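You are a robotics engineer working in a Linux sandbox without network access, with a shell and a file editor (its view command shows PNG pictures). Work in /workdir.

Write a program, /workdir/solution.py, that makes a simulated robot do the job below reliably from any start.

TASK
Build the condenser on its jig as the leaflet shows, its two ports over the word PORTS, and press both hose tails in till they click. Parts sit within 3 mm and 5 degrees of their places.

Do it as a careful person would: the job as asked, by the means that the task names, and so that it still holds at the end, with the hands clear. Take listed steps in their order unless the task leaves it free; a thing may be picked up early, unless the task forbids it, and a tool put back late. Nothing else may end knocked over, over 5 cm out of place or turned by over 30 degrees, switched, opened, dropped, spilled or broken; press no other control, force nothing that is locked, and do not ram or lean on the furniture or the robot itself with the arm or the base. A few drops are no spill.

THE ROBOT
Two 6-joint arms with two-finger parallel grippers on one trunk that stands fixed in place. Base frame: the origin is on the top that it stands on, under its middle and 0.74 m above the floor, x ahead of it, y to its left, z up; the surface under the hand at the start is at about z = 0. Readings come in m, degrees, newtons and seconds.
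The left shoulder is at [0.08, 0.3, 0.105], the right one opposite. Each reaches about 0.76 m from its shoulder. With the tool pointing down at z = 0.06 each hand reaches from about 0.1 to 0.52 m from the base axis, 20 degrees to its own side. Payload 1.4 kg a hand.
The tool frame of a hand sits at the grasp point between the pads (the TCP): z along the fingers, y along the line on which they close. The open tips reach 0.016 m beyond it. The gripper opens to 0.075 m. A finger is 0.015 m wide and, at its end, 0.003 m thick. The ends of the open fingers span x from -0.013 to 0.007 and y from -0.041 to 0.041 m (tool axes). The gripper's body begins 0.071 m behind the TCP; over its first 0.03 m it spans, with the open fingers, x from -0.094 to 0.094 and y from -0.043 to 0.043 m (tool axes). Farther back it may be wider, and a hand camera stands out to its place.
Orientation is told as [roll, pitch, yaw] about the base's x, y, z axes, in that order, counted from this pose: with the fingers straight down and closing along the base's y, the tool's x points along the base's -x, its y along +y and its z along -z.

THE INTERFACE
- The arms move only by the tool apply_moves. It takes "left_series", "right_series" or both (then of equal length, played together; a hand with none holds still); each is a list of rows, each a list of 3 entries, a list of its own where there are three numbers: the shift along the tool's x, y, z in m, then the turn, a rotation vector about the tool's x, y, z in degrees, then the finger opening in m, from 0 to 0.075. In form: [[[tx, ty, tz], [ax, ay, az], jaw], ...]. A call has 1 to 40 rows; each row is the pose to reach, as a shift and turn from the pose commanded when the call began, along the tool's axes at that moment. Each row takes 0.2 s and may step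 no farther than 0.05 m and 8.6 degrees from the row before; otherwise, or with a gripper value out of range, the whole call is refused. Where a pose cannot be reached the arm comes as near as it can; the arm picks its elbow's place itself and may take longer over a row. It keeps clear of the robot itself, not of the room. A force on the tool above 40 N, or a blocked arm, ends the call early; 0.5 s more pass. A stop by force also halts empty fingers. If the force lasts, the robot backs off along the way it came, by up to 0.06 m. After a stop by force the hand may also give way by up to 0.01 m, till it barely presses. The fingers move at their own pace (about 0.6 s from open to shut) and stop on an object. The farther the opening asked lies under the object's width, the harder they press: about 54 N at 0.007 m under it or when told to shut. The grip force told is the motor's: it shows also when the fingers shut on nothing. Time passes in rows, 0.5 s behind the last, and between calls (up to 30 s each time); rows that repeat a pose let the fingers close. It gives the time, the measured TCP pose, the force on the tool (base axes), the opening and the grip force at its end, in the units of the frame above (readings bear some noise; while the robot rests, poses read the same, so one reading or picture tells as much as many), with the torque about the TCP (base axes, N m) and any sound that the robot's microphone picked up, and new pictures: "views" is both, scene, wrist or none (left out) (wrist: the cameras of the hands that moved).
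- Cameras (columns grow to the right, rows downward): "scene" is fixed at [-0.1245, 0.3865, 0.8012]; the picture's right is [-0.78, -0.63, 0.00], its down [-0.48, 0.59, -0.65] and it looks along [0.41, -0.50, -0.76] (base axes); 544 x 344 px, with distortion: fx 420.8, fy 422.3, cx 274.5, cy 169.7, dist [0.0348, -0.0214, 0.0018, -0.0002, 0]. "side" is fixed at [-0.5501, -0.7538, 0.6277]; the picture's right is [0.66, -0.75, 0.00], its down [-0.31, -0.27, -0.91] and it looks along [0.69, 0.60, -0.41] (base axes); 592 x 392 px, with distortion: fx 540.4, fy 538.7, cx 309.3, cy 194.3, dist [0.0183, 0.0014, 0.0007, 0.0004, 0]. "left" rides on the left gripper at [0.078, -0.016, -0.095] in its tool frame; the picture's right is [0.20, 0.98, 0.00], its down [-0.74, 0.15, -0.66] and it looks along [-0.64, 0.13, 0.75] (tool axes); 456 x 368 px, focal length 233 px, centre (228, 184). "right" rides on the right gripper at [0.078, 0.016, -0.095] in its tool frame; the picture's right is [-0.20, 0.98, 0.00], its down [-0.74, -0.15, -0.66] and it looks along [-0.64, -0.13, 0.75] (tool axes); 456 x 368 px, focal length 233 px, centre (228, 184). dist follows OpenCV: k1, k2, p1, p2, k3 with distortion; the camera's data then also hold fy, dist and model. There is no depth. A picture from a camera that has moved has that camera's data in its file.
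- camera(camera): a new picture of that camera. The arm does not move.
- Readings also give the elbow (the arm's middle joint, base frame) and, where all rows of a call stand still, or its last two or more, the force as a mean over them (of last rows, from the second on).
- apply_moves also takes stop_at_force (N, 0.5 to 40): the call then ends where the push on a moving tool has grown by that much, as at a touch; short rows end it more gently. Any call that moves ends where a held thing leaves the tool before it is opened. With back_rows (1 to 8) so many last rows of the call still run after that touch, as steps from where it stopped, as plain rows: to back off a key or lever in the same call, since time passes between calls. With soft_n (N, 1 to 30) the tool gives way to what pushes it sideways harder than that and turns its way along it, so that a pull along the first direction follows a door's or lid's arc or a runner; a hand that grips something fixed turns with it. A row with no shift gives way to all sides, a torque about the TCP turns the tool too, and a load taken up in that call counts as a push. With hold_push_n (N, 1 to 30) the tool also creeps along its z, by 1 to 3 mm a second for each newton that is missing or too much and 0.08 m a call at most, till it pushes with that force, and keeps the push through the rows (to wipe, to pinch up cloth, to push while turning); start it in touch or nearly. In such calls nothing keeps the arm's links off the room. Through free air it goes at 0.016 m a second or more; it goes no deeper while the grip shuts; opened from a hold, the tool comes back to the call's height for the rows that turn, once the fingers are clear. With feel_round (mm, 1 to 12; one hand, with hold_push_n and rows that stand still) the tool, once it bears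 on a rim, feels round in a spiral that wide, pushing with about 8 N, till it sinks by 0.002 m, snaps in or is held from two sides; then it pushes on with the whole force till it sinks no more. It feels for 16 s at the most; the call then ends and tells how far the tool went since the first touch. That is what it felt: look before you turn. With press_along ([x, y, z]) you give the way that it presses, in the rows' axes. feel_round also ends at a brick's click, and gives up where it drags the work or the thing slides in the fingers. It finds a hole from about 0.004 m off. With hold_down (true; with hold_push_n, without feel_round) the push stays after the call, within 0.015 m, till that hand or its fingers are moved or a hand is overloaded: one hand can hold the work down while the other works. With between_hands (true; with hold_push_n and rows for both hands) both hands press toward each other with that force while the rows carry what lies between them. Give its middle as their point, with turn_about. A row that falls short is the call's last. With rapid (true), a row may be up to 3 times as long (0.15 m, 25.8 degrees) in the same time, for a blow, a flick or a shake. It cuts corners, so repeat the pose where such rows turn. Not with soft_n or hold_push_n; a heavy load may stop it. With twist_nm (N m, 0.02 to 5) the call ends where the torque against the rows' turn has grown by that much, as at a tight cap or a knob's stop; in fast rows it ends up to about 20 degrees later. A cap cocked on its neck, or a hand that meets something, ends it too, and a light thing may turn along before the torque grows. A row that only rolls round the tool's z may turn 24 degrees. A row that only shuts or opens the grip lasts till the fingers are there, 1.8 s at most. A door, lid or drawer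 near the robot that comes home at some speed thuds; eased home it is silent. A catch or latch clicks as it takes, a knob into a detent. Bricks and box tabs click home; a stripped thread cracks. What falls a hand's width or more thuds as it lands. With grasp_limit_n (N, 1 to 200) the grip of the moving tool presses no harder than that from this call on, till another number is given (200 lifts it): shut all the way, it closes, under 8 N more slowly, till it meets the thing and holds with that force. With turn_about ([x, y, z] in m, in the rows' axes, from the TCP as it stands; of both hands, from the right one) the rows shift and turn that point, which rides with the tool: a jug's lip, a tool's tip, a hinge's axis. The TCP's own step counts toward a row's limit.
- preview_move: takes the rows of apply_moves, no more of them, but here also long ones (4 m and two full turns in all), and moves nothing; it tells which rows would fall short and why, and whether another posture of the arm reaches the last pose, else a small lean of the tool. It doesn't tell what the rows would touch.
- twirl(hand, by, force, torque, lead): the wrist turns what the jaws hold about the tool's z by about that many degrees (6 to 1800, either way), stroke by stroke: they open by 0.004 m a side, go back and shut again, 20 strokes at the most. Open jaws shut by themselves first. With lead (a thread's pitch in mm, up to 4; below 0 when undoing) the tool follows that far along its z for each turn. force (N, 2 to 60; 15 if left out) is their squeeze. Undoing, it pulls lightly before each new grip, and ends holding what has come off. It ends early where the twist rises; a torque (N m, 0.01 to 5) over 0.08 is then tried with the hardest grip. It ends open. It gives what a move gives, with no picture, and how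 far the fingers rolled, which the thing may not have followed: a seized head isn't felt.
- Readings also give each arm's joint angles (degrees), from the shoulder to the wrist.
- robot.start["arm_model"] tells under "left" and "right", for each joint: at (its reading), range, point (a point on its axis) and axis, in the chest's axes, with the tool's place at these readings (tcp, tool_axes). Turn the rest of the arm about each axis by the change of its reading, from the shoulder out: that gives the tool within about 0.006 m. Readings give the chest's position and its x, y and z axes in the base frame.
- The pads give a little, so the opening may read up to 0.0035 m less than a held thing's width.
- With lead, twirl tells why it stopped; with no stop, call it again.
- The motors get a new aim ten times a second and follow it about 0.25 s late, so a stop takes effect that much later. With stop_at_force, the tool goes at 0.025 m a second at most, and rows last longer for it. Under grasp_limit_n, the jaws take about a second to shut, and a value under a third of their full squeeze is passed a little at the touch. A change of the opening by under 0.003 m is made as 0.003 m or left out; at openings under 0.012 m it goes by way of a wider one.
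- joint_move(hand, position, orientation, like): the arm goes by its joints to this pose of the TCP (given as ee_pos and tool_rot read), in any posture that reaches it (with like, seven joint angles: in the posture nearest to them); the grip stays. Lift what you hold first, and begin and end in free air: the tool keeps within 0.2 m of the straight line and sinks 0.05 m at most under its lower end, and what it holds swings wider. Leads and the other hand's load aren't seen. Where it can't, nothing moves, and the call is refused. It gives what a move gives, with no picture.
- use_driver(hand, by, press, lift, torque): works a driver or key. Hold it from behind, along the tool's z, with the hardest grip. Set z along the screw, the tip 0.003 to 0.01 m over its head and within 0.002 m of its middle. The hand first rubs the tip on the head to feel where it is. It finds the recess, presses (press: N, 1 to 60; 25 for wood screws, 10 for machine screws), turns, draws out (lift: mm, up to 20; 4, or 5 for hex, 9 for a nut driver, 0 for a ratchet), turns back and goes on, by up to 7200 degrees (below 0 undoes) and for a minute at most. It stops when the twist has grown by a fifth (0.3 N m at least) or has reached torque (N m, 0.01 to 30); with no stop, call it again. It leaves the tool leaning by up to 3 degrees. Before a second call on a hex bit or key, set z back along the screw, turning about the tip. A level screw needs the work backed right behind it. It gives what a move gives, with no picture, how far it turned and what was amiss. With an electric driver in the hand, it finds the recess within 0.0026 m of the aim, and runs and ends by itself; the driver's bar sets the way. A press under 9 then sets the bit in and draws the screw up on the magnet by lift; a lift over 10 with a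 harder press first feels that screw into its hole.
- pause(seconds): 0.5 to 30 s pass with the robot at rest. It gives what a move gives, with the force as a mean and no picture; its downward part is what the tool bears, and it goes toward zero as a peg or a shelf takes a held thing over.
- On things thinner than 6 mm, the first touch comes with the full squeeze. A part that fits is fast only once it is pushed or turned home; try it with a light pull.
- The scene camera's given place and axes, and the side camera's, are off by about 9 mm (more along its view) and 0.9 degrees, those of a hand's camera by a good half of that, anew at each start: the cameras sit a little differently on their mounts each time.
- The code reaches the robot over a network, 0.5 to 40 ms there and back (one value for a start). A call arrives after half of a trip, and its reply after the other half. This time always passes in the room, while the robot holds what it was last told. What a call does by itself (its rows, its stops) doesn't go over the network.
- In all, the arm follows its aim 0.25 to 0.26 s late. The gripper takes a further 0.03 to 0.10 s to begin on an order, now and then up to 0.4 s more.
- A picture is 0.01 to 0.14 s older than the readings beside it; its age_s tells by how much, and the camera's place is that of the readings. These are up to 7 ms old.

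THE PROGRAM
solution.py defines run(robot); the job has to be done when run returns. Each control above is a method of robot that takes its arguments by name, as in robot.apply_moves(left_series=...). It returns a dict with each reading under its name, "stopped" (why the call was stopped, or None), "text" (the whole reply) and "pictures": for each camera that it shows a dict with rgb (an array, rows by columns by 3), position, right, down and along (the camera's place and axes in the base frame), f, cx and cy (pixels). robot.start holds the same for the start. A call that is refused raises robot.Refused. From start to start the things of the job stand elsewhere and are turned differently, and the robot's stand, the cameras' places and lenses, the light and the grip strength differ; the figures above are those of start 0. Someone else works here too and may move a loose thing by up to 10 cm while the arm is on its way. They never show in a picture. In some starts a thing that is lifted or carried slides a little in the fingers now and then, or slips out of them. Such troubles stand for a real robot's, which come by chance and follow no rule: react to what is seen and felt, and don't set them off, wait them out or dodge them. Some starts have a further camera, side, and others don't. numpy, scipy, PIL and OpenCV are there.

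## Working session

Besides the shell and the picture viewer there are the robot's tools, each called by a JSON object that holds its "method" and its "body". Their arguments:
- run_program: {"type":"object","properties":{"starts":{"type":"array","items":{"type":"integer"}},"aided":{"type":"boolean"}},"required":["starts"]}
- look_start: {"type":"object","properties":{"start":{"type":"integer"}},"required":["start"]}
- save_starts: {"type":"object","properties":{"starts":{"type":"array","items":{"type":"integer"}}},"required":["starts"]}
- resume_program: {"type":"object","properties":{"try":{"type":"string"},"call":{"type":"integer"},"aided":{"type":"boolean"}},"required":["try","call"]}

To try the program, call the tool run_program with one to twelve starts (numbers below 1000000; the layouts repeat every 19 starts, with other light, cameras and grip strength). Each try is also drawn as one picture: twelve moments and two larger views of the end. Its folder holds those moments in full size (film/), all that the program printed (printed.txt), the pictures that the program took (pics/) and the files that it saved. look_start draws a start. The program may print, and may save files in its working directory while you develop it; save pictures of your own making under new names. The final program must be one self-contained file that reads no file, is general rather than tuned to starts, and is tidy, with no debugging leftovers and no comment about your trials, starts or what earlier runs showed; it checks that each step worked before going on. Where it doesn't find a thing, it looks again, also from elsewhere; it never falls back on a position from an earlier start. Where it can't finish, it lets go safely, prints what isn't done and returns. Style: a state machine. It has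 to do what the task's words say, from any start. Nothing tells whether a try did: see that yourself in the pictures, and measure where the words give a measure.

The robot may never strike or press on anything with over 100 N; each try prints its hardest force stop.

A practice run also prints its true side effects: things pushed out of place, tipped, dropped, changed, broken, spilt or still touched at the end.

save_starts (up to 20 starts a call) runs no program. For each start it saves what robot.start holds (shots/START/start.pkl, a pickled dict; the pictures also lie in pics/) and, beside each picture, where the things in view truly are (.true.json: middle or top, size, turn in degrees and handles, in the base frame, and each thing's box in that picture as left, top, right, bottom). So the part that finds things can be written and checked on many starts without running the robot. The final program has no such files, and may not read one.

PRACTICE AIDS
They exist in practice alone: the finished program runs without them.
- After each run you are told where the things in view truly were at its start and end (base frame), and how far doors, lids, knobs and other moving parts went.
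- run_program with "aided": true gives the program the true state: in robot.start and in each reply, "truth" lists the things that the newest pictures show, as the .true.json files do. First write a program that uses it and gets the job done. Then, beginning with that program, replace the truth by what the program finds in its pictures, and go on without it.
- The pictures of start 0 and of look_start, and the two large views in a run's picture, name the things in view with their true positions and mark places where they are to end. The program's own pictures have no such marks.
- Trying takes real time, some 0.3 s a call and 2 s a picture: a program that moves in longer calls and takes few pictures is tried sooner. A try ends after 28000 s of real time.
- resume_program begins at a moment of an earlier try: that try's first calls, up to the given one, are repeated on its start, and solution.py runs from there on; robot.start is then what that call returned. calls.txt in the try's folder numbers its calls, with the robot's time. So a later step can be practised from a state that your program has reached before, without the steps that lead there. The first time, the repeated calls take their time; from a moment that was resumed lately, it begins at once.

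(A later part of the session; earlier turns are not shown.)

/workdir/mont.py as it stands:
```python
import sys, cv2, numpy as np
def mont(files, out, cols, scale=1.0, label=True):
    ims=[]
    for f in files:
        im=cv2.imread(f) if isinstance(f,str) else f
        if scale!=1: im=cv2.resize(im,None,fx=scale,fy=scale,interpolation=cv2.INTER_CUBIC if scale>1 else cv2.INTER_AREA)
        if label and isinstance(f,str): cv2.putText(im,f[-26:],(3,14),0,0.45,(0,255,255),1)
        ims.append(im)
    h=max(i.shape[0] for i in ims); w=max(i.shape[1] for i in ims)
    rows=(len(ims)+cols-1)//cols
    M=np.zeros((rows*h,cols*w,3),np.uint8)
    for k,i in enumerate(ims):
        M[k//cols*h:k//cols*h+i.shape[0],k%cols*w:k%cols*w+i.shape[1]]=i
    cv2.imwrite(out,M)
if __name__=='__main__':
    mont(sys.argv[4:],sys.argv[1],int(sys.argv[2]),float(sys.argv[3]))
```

View /workdir/v/a.png

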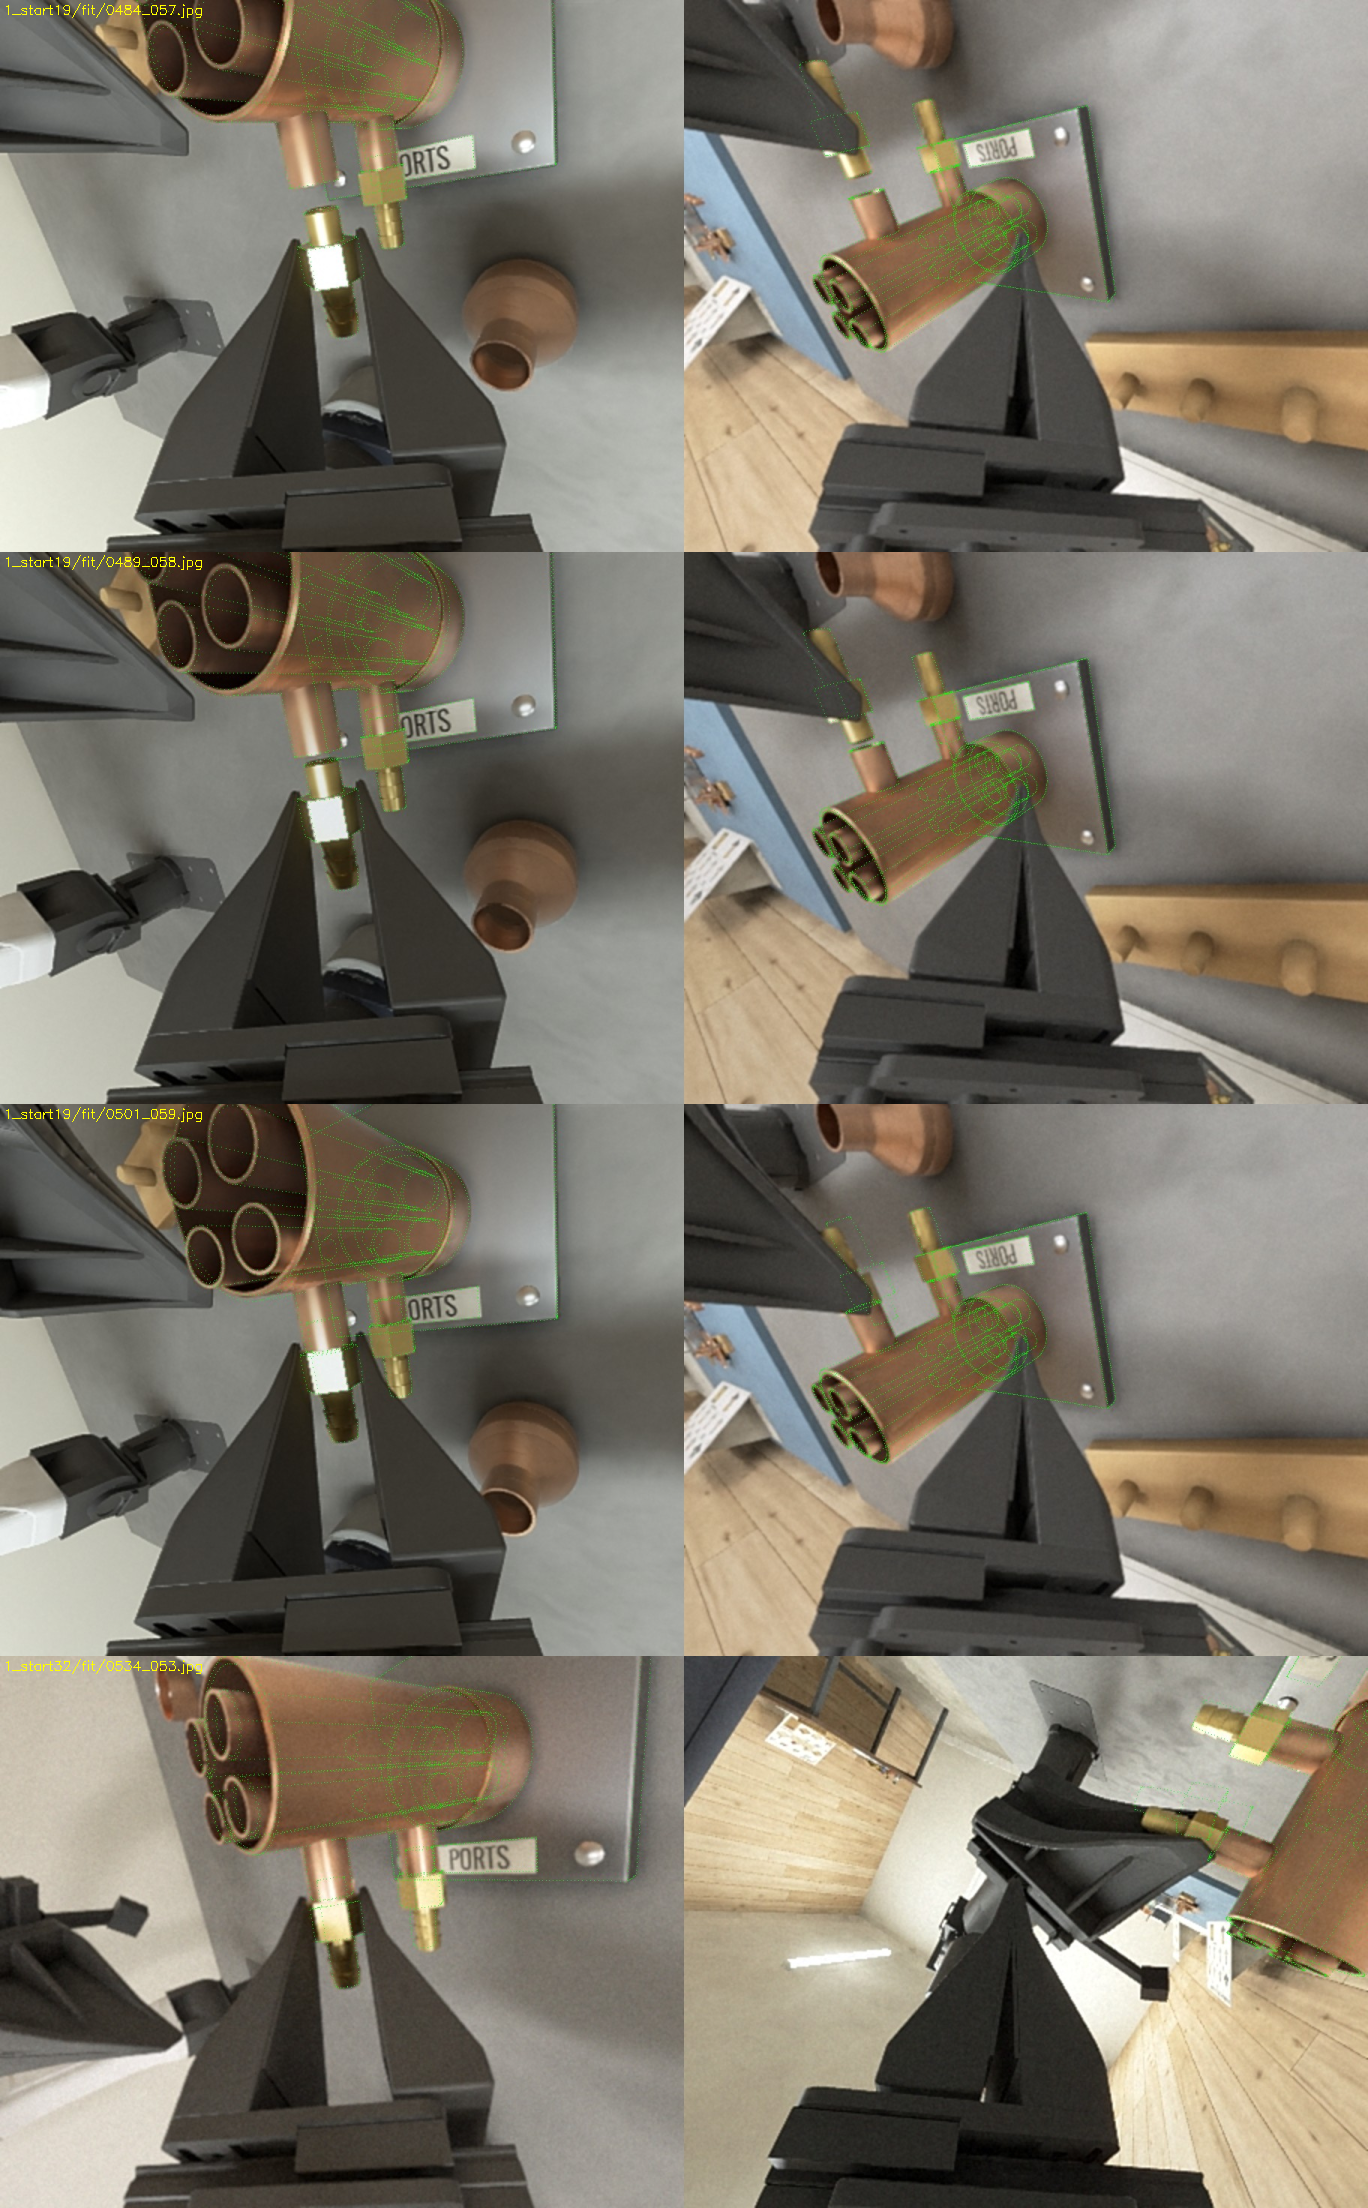

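```bash
cd /workdir && for s in 30 31 34; do echo == $s; grep -B9 -A4 -m1 "tube has slid" runs/031_start$s/log.txt | grep -E "grip|width|tube" | cut -c1-150; done; echo == 32; grep -B6 -A24 -m1 "tube has slid" runs/031_start32/log.txt | grep -v route| cut -c1-170;  echo == 36; grep -B10 -A44 -m1 "tube has slid" runs/031_start36/log.txt | grep -v route| cut -c1-170
```

```text
== 30
  width 14.9
  grip 0.39 [1.91 -0.25 -1.57 0.03 1.54 0.1] 
  grip 0.66 [-1.44 -0.12 2.2 -0.29 1.11 0.25] MOVED
** trouble: a tube has slid in the fingers
  grip 0.68 [-0.18 -0.01 0.34 0.01 0.36 0.16] 
== 31
  width 15
  grip 0.57 [4.14 0.4 -3.94 0.1 3.11 1.17] 
  grip 0.63 [-3.53 -0.67 3.45 0.13 -0.32 -0.05] MOVED
** trouble: a tube has slid in the fingers
  grip 0.63 [-0.12 -0.03 0.17 0.01 0.15 0.02] 
== 34
  width 14.8
  grip 0.45 [1.08 -0.08 -0.83 -0.16 0.47 0.48] 
  grip 0.59 [0.18 -0.34 1.56 0.08 3.1 0.17] MOVED
** trouble: a tube has slid in the fingers
  grip 0.61 [-0.03 0.01 0.47 -0.01 0.58 0.18] 
== 32
  width 14.9
> bring 82 416
  grip 0.33 [2.39 -0.74 -1.98 0.09 1.92 0.67] 
  place 0
  grip 0.53 [0.08 -0.09 1.68 -0.03 2.04 0.27] MOVED
** trouble: a tube has slid in the fingers
> recover 85 426
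> bring 85 426
  grip 0.53 [0.03 -0.05 0.39 0.01 0.55 0.15] 
  place 0
  grip 0.56 [-0.09 0.04 0.35 -0.02 0.36 0.18] 
> insert 89 436
  fall 0
  grip 0.54 [0.33 0.17 0.04 -0.07 0.47 0.2] 
  held ([0.59 127] [0.37 107]) (0.42) [0.05 0.16 -1.34 0.11 -1.83 -0.43] 
  miss [4.17 4.55 77.11 -0.42 0.93 0]
  grip 0.51 [0.12 0.04 0.88 -0.07 1.5 0.45] 
  held ([0.55 127] [0.37 104]) (0.42) [-0.14 0.08 -0.09 0.02 -0.31 -0.02] 
  miss [-1.59 -1.63 69.37 -0.45 0.4 0]
  grip 0.53 [0.09 0.11 1.1 -0.11 1.79 0.56] MOVED
  held ([0.57 127] [0.37 108]) (0.41) [-0.2 0.09 -0.96 0.14 -1.94 -0.24] 
  miss [-1.19 -0.9 64.07 -0.09 0.1 0]
  stir 53 0.98 -> [-0.13 0.38 53.3 -0.01 0.05 0] [0.2 0.6 0.7]
  stir 41.3 1 -> [-0.43 0.49 41.33 -0.06 0.31 0] [0.3 0.1 -0.2]
  stir 29.33 1 -> [-1.78 -1.44 36.25 -0.71 0.78 0] [0 0.2 1]
  stir 24.25 1 -> [-2.73 -2.42 29.25 -0.79 0.83 0] [0.1 1.8 1.2]
  stir 17.25 1 -> [-4.18 -2.65 21.66 -0.76 1.04 0] [-0.1 0.2 2.3]
  stir 9.66 1 -> [-3.63 -2.82 9.53 -0.55 0.66 0] [1.1 1.6 -0.1]
== 36
  seen [0.53 128] [0.09 1.44 -0.27 -0.08 -0.04 0.02]
  seen [0.55 174] [0.38 -0.55 -0.07 -0.16 0.37 0.02]
> take 132 563
  width 15
> bring 134 568
  grip 0.49 [0.45 0.44 -0.01 -0.14 0.11 0.09] 
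  place 0.7
  grip 0.63 [-0.48 -0.17 1.17 -0.05 1.67 0.39] MOVED
** trouble: a tube has slid in the fingers
> recover 137 576
> bring 137 576
  grip 0.63 [0.01 0.06 0.11 -0.02 0.53 0.19] 
  place 0.9
  grip 0.64 [-0.14 0.08 0.15 -0.03 0.02 0.09] 
> insert 142 587
  fall 0
  grip 0.6 [-0.34 0.21 0.21 -0.09 -0.25 0.1] 
  held ([0.67 112] [0.74 97]) (0.39 0.65) [-0.85 0.1 0.38 0.25 -2.83 -0.11] 
  miss [0.86 1.94 76.16 0.61 2.45 0]
  grip 0.6 [-0.08 0.05 0.05 -0.08 1.63 0.36] 
  held ([0.66 107] [0.78 115]) (0.4 0.6) [0.6 0.12 -0.66 0 0.12 -0.02] 
  miss [-0.45 1.64 67.1 0.58 -0.18 0]
  grip 0.61 [0.56 0.01 -0.28 -0.05 1.88 0.32] 
  held ([0.7 126] [0.78 117]) (0.4 0.62) [0.13 -0.08 -0.08 0.06 0.03 -0.05] 
  miss [0.42 -1.01 64.37 0.09 -0.26 0]
  stir 53 0.98 -> [0.15 0.32 51.83 -0.02 0.03 0] [1.3 0 -0.5]
  stir 39.83 1 -> [-0.03 0.75 39.46 -0.12 0.23 0] [1.1 -0.2 0.4]
  stir 27.46 1 -> [-0.52 1.13 27.32 -0.04 0.23 0] [-0.1 0.3 -0.5]
  stir 15.32 1 -> [-0.68 1.53 14.77 0.03 0.14 0] [0.9 0.3 0.9]
  stir 2.77 1 -> [-0.5 1.1 2.55 0.03 0.14 0] [0.1 -0.1 -0.5]
  stir -1 1 -> [-0.35 0.87 0.06 -0.05 0.13 0] [0.5 0.2 2.1]
> release 157 627
  withdraw [0 0 1] 56 25
> verify 159 631
  in seat ((0.63 0) (0.59 0))
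  seated 0.63 [0.1 0.14 0.14 0.07 -0.02 0]
> choose 163 638
> choose 163 638
a tube left (110 -25) 2.5 True
> reach 163 640
  seen [0.32 31] [-0.17 -2.27 -0.29 0.06 0.02 0]
  seen [0.39 32] [-0.95 -0.59 0.11 0.01 -0.02 0]
  seen [0.43 60] [-0.06 1.03 -0.05 -0.01 -0.12 0]
> take 177 667
  width 15
> bring 179 673
```

```bash
cd /workdir && echo == 32; grep -B8 -A12 -m1 "tube is not where" runs/031_start32/log.txt | grep -v route| cut -c1-170; echo == 32 first tube end; grep -A36 -m1 "tube has slid" runs/031_start32/log.txt | tail -11 | cut -c1-150; echo == 36; grep -B12 -A44 -m1 "was refused" runs/031_start36/log.txt | cut -c1-170
```

```text
== 32
  seated 0.39 [0.29 -0.74 1.08 -0.3 -0.11 0]
> choose 120 524
> choose 120 524
a tube right (110 35) 1.3 True
> reach 120 529
  seen [0.24 79] [-3.13 -1.22 -1.88 0.12 0.1 0.02]
** trouble: the tube is not where it was
> recover 126 551
  withdraw [-0.71 -0.71 0] 0 58
  withdraw [-0.71 -0.71 0] 0 58
> survey 126 552
== 32 first tube end
> release 113 507
  withdraw [0.57 0.68 0.47] 48 25
> verify 115 511
  route 1 3
  in seat ((0.39 1))
  seated 0.39 [0.29 -0.74 1.08 -0.3 -0.11 0]
> choose 120 524
> choose 120 524
a tube right (110 35) 1.3 True
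> reach 120 529
  route 0.7 4
== 36
  held ([0.4 45] [0.85 99]) (0.4 0.72 0.51) [-0.02 -0.17 -0.11 0.11 0.01 0.04] 
  miss [0.93 0.36 67.5 -0.03 -0.01 0]
  grip 0.24 [1.31 0.42 0.85 -0.11 0.82 -0.08] 
  held ([0.4 45] [0.84 103]) (0.41 0.74 0.5) [-0.25 -0.08 0.21 0.06 -0.04 0.02] 
  miss [0.11 0.11 63.52 -0.17 -0.06 0]
  stir 53 0.98 -> [-1.66 0.39 53.37 0.25 0.33 0] [3 -0.6 1.5]
  stir 41.37 1 -> [-2.87 -0.89 42.41 0.29 0.42 0] [1.5 -0.9 0.4]
  stir 30.41 1 -> [-2.87 -0.65 31.7 0.34 0.3 0] [1.3 0.1 1.5]
  stir 29 1 -> [-3.12 -0.55 31.89 0.34 0.3 0] [0.3 -0.5 -0.2]
  grip 0.24 [30.98 -0.79 5.59 0.63 14.19 -0.04] MOVED
  held ([0.36 92] [0.09 46]) (0.38 0.64 0.45) [1.69 -0.48 -0.4 0.22 0.58 -0.06] 
  miss [5.8 29.46 40.3 14.48 -3.9 0]
** trouble: a move was refused: row 1 steps farther than a row can; nothing moved
> recover 207 813
  route 1 3
> bring 210 837
  grip 0.27 [1.35 -0.44 0.06 0.2 0.59 -0.01] 
> put_down 211 841
  grip 0.25 [1.68 -0.33 0.13 0.14 0.77 -0.03] 
** trouble: there is no room to put the tube down
> recover 212 854
> put_down 212 854
  grip 0.24 [-33.21 1.26 -2.03 -0.39 -14 0.24] MOVED
** trouble: there is no room to put the tube down
> recover 213 879
> put_down 214 899
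  grip 0.29 [17.26 -0.35 6.56 0.07 10.97 -0.08] MOVED
** trouble: there is no room to put the tube down
> recover 215 907
** trouble: the left arm cannot reach
> recover 215 907
> shed 215 907
  withdraw [0 1 0] 40 25
> recover 218 924
  withdraw [-0.71 -0.71 0] 0 58
  withdraw [-0.71 -0.71 0] 0 58
> survey 218 925
  route 1 1
  route 1 1
  route 1 1
  route 1 2
  route 1 1
  route 1 1
  route 1 1
  route 1 1
  route 1 1
  route 1 1
  route 1 1
  route 1 2
  route 1 2
  route 1 1
  route 1 1
  route 1 1
  route 1 2
  route 1 1
  route 1 1
  route 1 2
```

```bash
cd /workdir && echo == 31; sed -n '/^the upper collar/,/^the cone/p' runs/031_start31/log.txt | grep -v -E "route|grip|seen" | sed 's/([0-9. ]*) \[/[/' | cut -c1-120 | head -64
```

```text
== 31
the upper collar left (22 -33) 2.3 True
> reach 489 1598
> take 504 1641
  width 57.3
> bring 506 1647
  place 1.1
> insert 511 1678
  fall 0
  held ([0.48 530] [0.59 176]) [0.56 0.12 -0.91 -0.9 -1.05 -1.43] 
  miss [5.75 0.63 35.38 1.46 -2.12 0.35]
  held ([0.49 529] [0.54 181]) [0.21 -0.05 -0.4 -0.28 -0.43 -0.2] 
  miss [-0.23 1.54 29.11 0.74 -0.52 0.19]
  held ([0.49 528] [0.53 184]) [0.14 0 0 0.04 0.28 0.06] 
  miss [-1.9 -0.82 28.31 -0.19 0.24 0.31]
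  held ([0.49 530] [0.58 178]) [-0.04 -0.07 0.06 0.07 0.14 0.26] 
  miss [0.96 -0.34 32.52 0.25 0.29 -0.41]
  stir 20.52 1 -> [1.65 -0.27 18.72 -0.28 -0.18 0] [-0.1 0.4 0.2]
  held ([0.48 529] [0.52 177]) [0.21 -0.03 -0.15 -0.13 0.01 -0.19] 
  miss [0.69 0.45 18.17 0.34 -0.12 -0.01]
  stir 7 0.98 -> [-0.95 0.74 7.67 0.01 0.43 -0.14] [0.2 -2.3 -0.1]
  held ([0.48 528] [0.48 186]) [-0.49 0.17 0.41 -0.06 -0.59 -0.32] 
  miss [0.91 -0.7 12 0.28 -0.25 0.06]
  held ([0.49 527] [0.49 204]) [0.01 0.16 0.26 0.76 -0.06 -1.52] 
  miss [0.15 0.03 9.71 -0.01 -0.12 1.85]
  held ([0.48 525] [0.48 197]) [0 -0.13 -0.05 -0.01 0.21 0.28] 
  miss [0.08 -0.11 9.3 -0.3 0.23 -0.46]
  stir 0 0.98 -> [0.12 0.4 2.59 0.23 0.22 0.32] [0 1.4 -0.3]
  stir -1 1 -> [0.11 0.34 2.88 0.24 0.21 0.05] [0.4 -1.6 -0.2]
  held ([0.51 481] [0.51 195]) [0.04 0.1 0 0.04 0.23 -0.47] 
  miss [-0.47 0.28 2.95 0.38 0.55 0.47]
  stir -1 1 -> [0.05 0.73 3.05 0.51 0.35 0.11] [1.1 -0.9 -0.1]
** trouble: the upper collar does not go down
> recover 553 1855
> bring 555 1874
  place 1.2
> insert 559 1885
  fall 0
  held ([0.49 530] [0.56 181]) [0.38 -0.13 0.01 0.02 1.16 0.65] 
  miss [3.06 0.6 32.47 -0.94 0.42 -0.39]
  held ([0.5 528] [0.55 181]) [0.07 -0.01 -0.2 0.12 -0.21 -0.36] 
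  miss [0.18 1.05 29.04 0.19 -0.27 0.64]
  stir 19 1 -> [0.33 -1.6 17.79 -0.06 -0.12 0.36] [0.4 0.6 0]
  held ([0.47 529] [0.47 192]) [-0.11 -0.02 0.27 -0.4 -0.02 0.76] 
  miss [-0.49 -0.03 17.6 0.19 -0.07 -0.69]
  stir 7 0.98 -> [-0.91 -0.92 6.71 0.35 0.19 0.05] [-0.3 -1.2 -0.3]
  held ([0.49 527] [0.5 193]) [-0.11 0.09 0.19 -1.2 0.04 1.77] 
  miss [-0.25 0.02 11.89 0.18 0.33 -2.23]
  held ([0.49 529] [0.52 203]) [0 -0.1 0.04 -0.49 0.07 1.28] 
  miss [-0.77 0.02 10.66 -0.28 0.1 -1.1]
  held ([0.48 529] [0.46 190]) [-0.14 0.14 -0.07 -0.78 -0.32 0.76] 
  miss [0 0.07 12.07 0.46 -0.39 -0.85]
  held ([0.48 527] [0.49 203]) [-0.07 0 0.22 -0.07 0.03 0.16] 
  miss [-0.49 0.15 9.68 0.06 -0.08 -0.08]
  stir 0 0.98 -> [-1.39 0.32 8.89 1.02 1.23 0.26] [-0.1 -1.3 3.4]
  held ([0.48 526] [0.5 182]) [0.06 0.03 -0.05 -0.25 0.11 0.39] 
  miss [0.03 -0.25 11.69 -0.18 0.51 -0.59]
  stir 0 2.47 -> [0.35 0.21 3.11 0.25 0.34 -0.05] [-0.9 3.4 -0.9]
  stir -1 1 -> [0.53 0.46 3.6 0.54 0.22 -0.02] [0.7 -1.5 -0.5]
  held ([0.5 472] [0.51 189]) [0.09 0.1 -0.02 1.05 0.21 -2.21] 
  miss [-0.14 0.05 3.41 0.7 0.55 2.51]
  stir -1 1 -> [-0.08 0.7 2.99 0.48 0.27 0] [0.4 -0.7 0.8]
> release 597 2066
  withdraw [0.83 0.18 0.53] 80 25
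> verify 599 2071
```

```bash
cd /workdir && for d in runs/031_* runs/030*; do echo "$d: $(sed -n '/^the upper collar/,/^the cone/p' $d/log.txt | grep -E "^the upper|stir|\*\*" | awk '/^the/{printf "%s%s,%s ",$4,$5,$6} /stir/{printf "%s/%s>%s ",$2,$3,$7} /\*\*/{printf "TROUBLE "}')"; done; cat runs/031_*/log.txt | grep "  seen" | tr -d '[]' | awk '$3>20{print $2}' | sort -n | head -20 | tr '\n' ' '
```

```text
runs/031_start19: right(22,-33) 19/1>17.97 7/0.98>7.01 0/0.98>1.68 -1/1>1.08 
runs/031_start20: left(22,-33) 19/1>17.79 7/0.98>7.76 0/0.98>1.26 
runs/031_start27: right(20,20) TROUBLE left(20,35) 19/1>21.26 7/0.98>8.46 0/0.98>1.59 -1/1>1.27 
runs/031_start29: right(20,20) 19/1>18.48 7/0.98>8.09 0/0.98>0.64 
runs/031_start30: left(20,-26) 19/1>17.38 7/0.98>4.49 0/0.98>3.7 0/2.47>3.36 -1/1>3.34 -1/1>2.69 
runs/031_start31: left(22,-33) 20.52/1>18.72 7/0.98>7.67 0/0.98>2.59 -1/1>2.88 -1/1>3.05 TROUBLE 19/1>17.79 7/0.98>6.71 0/0.98>8.89 0/2.47>3.11 -1/1>3.6 -1/1>2.99 
runs/031_start32: left(20,35) 19/1>17.83 7/0.98>4.8 0/0.98>1.27 
runs/031_start33: left(22,-33) left(22,-33) 19/1>19.88 7/0.98>5.16 0/0.98>2.66 -1/1>3.74 
runs/031_start34: left(20,35) 19/1>16.14 7/0.98>12.02 7/2.47>8.47 0/0.98>5.4 0/2.47>17.22 0/2.97>17.15 0/3.46>17.11 0/4.45>13.09 TROUBLE 7/0.98>1.74 -1/1>1.29 -1/1>2.29 
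runs/031_start35: left(20,-26) 19/1>15.83 7/0.98>3.27 -1/1>2.22 -1/1>1.37 -1/1>2.12 
runs/031_start36: left(22,-33) 19/1>19.46 7/0.98>7.42 0/0.98>3.47 -1/1>3.15 -1/1>1.91 
runs/031_start37: left(22,-33) 19/1>17.26 7/0.98>6.09 0/0.98>0.88 
runs/030_start4: left(20,35) TROUBLE right(23,-38) 19/1>17.32 7/0.98>7.7 0/0.98>3.58 0/2.47>4.44 0/2.97>1.96 -1/1>1.95 
0.03 0.24 0.31 0.32 0.32 0.35 0.35 0.36 0.36 0.36 0.36 0.36 0.37 0.37 0.37 0.37 0.37 0.38 0.38 0.38 
```

```bash
cd /workdir && for d in runs/031_* runs/030*; do echo "$d: $(sed -n '/^the upper collar/,/^the cone/p' $d/log.txt | grep -E "seated" | tr -d '[]' | awk '{printf "%s z=%s ",$2,$5}') | cone $(sed -n '/^the cone/,$p' $d/log.txt | grep -E "seated|stir" | tr -d '[]'| awk '/seated/{printf "%s z=%s ",$2,$5} /stir/{printf "%s/%s>%s ",$2,$3,$7}')"; done;  sed -n '/^the upper collar/,/^the cone/p' runs/031_start34/log.txt | grep -v -E "route|seen" | sed 's/([0-9. ]*) \[/[/' | cut -c1-120 | sed -n '18,62p'
```

```text
runs/031_start19: 0.44 z=0.28  | cone 7/0.98>7.44 -1/1>1.13 0.38 z=0.66 
runs/031_start20: 0.5 z=0.86  | cone 7/0.98>8.51 -1/1>1.18 0.41 z=1.06 
runs/031_start27: 0.43 z=1.55  | cone 7/0.98>5.48 -1/1>1.03 0.4 z=0.41 
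runs/031_start29: 0.41 z=0.34  | cone 7/0.98>6.42 -1/1>0.92 0.39 z=0.45 
runs/031_start30: 0.56 z=3.43  | cone 7/0.98>3.39 -1/1>2.85 0.47 z=0.32 
runs/031_start31: 0.53 z=0.97  | cone 7/0.98>6.34 -1/1>1.8 -1/1>1.6 -1/1>1.7 0.34 z=1.3 
runs/031_start32: 0.35 z=2.17  | cone 7/0.98>5.83 -1/1>0.82 0.38 z=0.62 
runs/031_start33: 0.44 z=2.02  | cone 7/0.98>6.8 -1/1>1.19 0.36 z=1.07 
runs/031_start34: 0.41 z=1.75  | cone 7/0.98>7.11 -1/1>1.61 -1/1>1.46 0.4 z=0.66 
runs/031_start35: 0.41 z=2  | cone 7/0.98>14.92 7/2.47>4.61 -1/1>1.98 -1/1>2.07 0.38 z=0.96 
runs/031_start36: 0.47 z=1.97  | cone 7/0.98>6.24 -1/1>1.53 -1/1>1.32 -1/1>2.18 0.39 z=0.89 
runs/031_start37: 0.59 z=1.48  | cone 7/0.98>9.05 -1/1>1.18 0.46 z=0.28 
runs/030_start4: 0.43 z=1.2  | cone 7/0.98>5.66 -1/1>0.27 0.41 z=0.75 
  held ([0.45 284] [0.39 258]) [-0.14 0.17 0.41 0.41 -0.08 0.99] 
  miss [-0.52 -0.32 28.64 -0.17 0.09 -1.05]
  stir 19 1 -> [-0.64 -1.88 16.14 -0.27 -0.11 0.22] [-0.2 1.5 -2.2]
  grip 0.45 [1.47 -0.16 -2.13 0.19 1.23 -0.28] 
  held ([0.43 282] [0.52 82]) [-0.17 -0.07 0.63 -0.13 0.58 0.21] 
  miss [-2.18 0.42 23.99 0.05 0.28 -0.09]
  grip 0.44 [1.04 -0.01 -2.02 0.33 0.73 -0.54] 
  held ([0.42 283] [0.56 81]) [-0.14 0.09 -0.04 -0.3 0.91 0.33] 
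  miss [0.4 -1.03 18.32 -0.82 -0.92 0.11]
  grip 0.45 [1.38 -0.02 -2.23 0.53 -0.18 -0.55] 
  held ([0.43 283] [0.54 81]) [0.16 0 -0.26 -0.16 -0.3 0.08] 
  miss [-0.32 -0.3 17.83 0.04 0.38 -0.2]
  grip 0.46 [1.31 0 -2.02 0.55 0.15 -0.64] 
  held ([0.44 283] [0.51 82]) [0.2 -0.02 -0.05 -0.04 0.06 0.03] 
  miss [0.61 0.1 17.39 -0.21 -0.04 -0.02]
  stir 7 0.98 -> [-1.62 0.15 12.02 0.51 1.04 -0.09] [0.3 -0.7 -1]
  grip 0.48 [0.8 -0.02 -1.75 0.66 -0.08 -0.68] 
  held ([0.45 283] [0.5 83]) [-1.11 -0.17 0.67 0.13 -0.52 -0.01] 
  miss [0.78 1.24 19.55 0.74 0.54 -0.34]
  grip 0.46 [2.07 0.12 -2.52 0.47 0.56 -0.91] 
  held ([0.43 283] [0.53 82]) [-0.25 -0.18 0.25 0.31 0.29 -0.23] 
  miss [-0.58 3.47 18.28 0.4 -0.18 -0.12]
  stir 7 2.47 -> [0.02 0.83 8.47 0.31 -0.02 -0.12] [-0.7 -0.3 -1.8]
  grip 0.45 [2.55 0.25 -3.09 0.21 0.26 -0.57] 
  held ([0.43 283] [0.48 72]) [0.7 0.08 -0.84 0.09 -0.26 -0.15] 
  miss [0.59 -1.41 11.41 0.26 0.09 0.23]
  grip 0.44 [1.72 0.12 -2.12 0.27 0.49 -0.49] 
  held ([0.49 283] [0.21 76]) [1.34 0.22 -1.57 0.09 0.41 -0.24] 
  miss [1.18 -1.08 11.63 0.01 -0.25 -0.01]
  grip 0.44 [0.37 -0.18 -0.51 0.33 0.12 -0.29] 
  held ([0.49 284] [0.19 74]) [0.25 -0.02 -0.37 0.15 0.07 -0.13] 
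  miss [0.8 -1.05 11.19 -0.02 -0.14 -0.27]
  stir 0 0.98 -> [0.15 -1.32 5.4 0.31 0.16 0.04] [-1.1 1.2 -0.2]
  grip 0.45 [0.35 0.02 -0.37 0.11 0.21 -0.12] 
  held ([0.5 284] [0.22 81]) [-0.3 -0.02 0.26 0.09 0.1 -0.05] 
  miss [-0.95 2.34 16.5 0.86 0.42 -0.04]
  stir 0 2.47 -> [-1.89 3.44 17.22 2.44 1.31 0.12] [0.4 0.1 2]
  grip 0.45 [0.28 0.12 -0.2 -0.08 0.18 0.07] 
  held ([0.52 283] [0.19 81]) [0.21 -0.02 -0.18 0.07 0.1 -0.08] 
  miss [-1.54 4.1 16.02 1.28 0.57 -0.03]
  stir 0 2.97 -> [-1.2 4.26 17.15 2.65 1.02 0.12] [1.3 -1.5 5.5]
  grip 0.46 [0.08 0.14 -0.04 -0.2 0.12 0.18] 
  held ([0.53 283] [0.17 81]) [-0.07 0.07 0.17 -0.11 0.11 0.1] 
  miss [-1.15 3.98 16.43 1.25 0.22 0.1]
  stir 0 3.46 -> [-1.4 3.11 17.11 2.51 1.15 -0.02] [0.8 -1.4 5.7]
```

```bash
cd /workdir && grep -n -E "^> (insert|release|recover)" runs/031_start34/log.txt | tail -6 | tr '\n' ' '; ls runs/031_start34/fit | grep jpg | tail -28 | tr '\n' ' '
```

```text
476:> insert 544 1871 546:> recover 651 2309 553:> insert 659 2351 574:> release 685 2459 596:> insert 707 2506 614:> release 726 2562 0573_062.jpg 0578_063.jpg 0582_064.jpg 0586_065.jpg 0592_066.jpg 0598_067.jpg 0601_068.jpg 0604_069.jpg 0611_070.jpg 0618_071.jpg 0625_072.jpg 0632_073.jpg 0638_074.jpg 0644_075.jpg 0650_076.jpg 0662_077.jpg 0668_078.jpg 0674_079.jpg 0680_080.jpg 0684_081.jpg 0689_082.jpg 0689_083.jpg 0710_084.jpg 0715_085.jpg 0721_086.jpg 0726_087.jpg 0731_088.jpg 0731_089.jpg 
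```

```bash
cd /workdir && python3 mont.py v/a.png 1 0.5 runs/031_start34/fit/0578*.jpg runs/031_start34/fit/0604*.jpg runs/031_start34/fit/0625*.jpg
```

```text
(no output)
```

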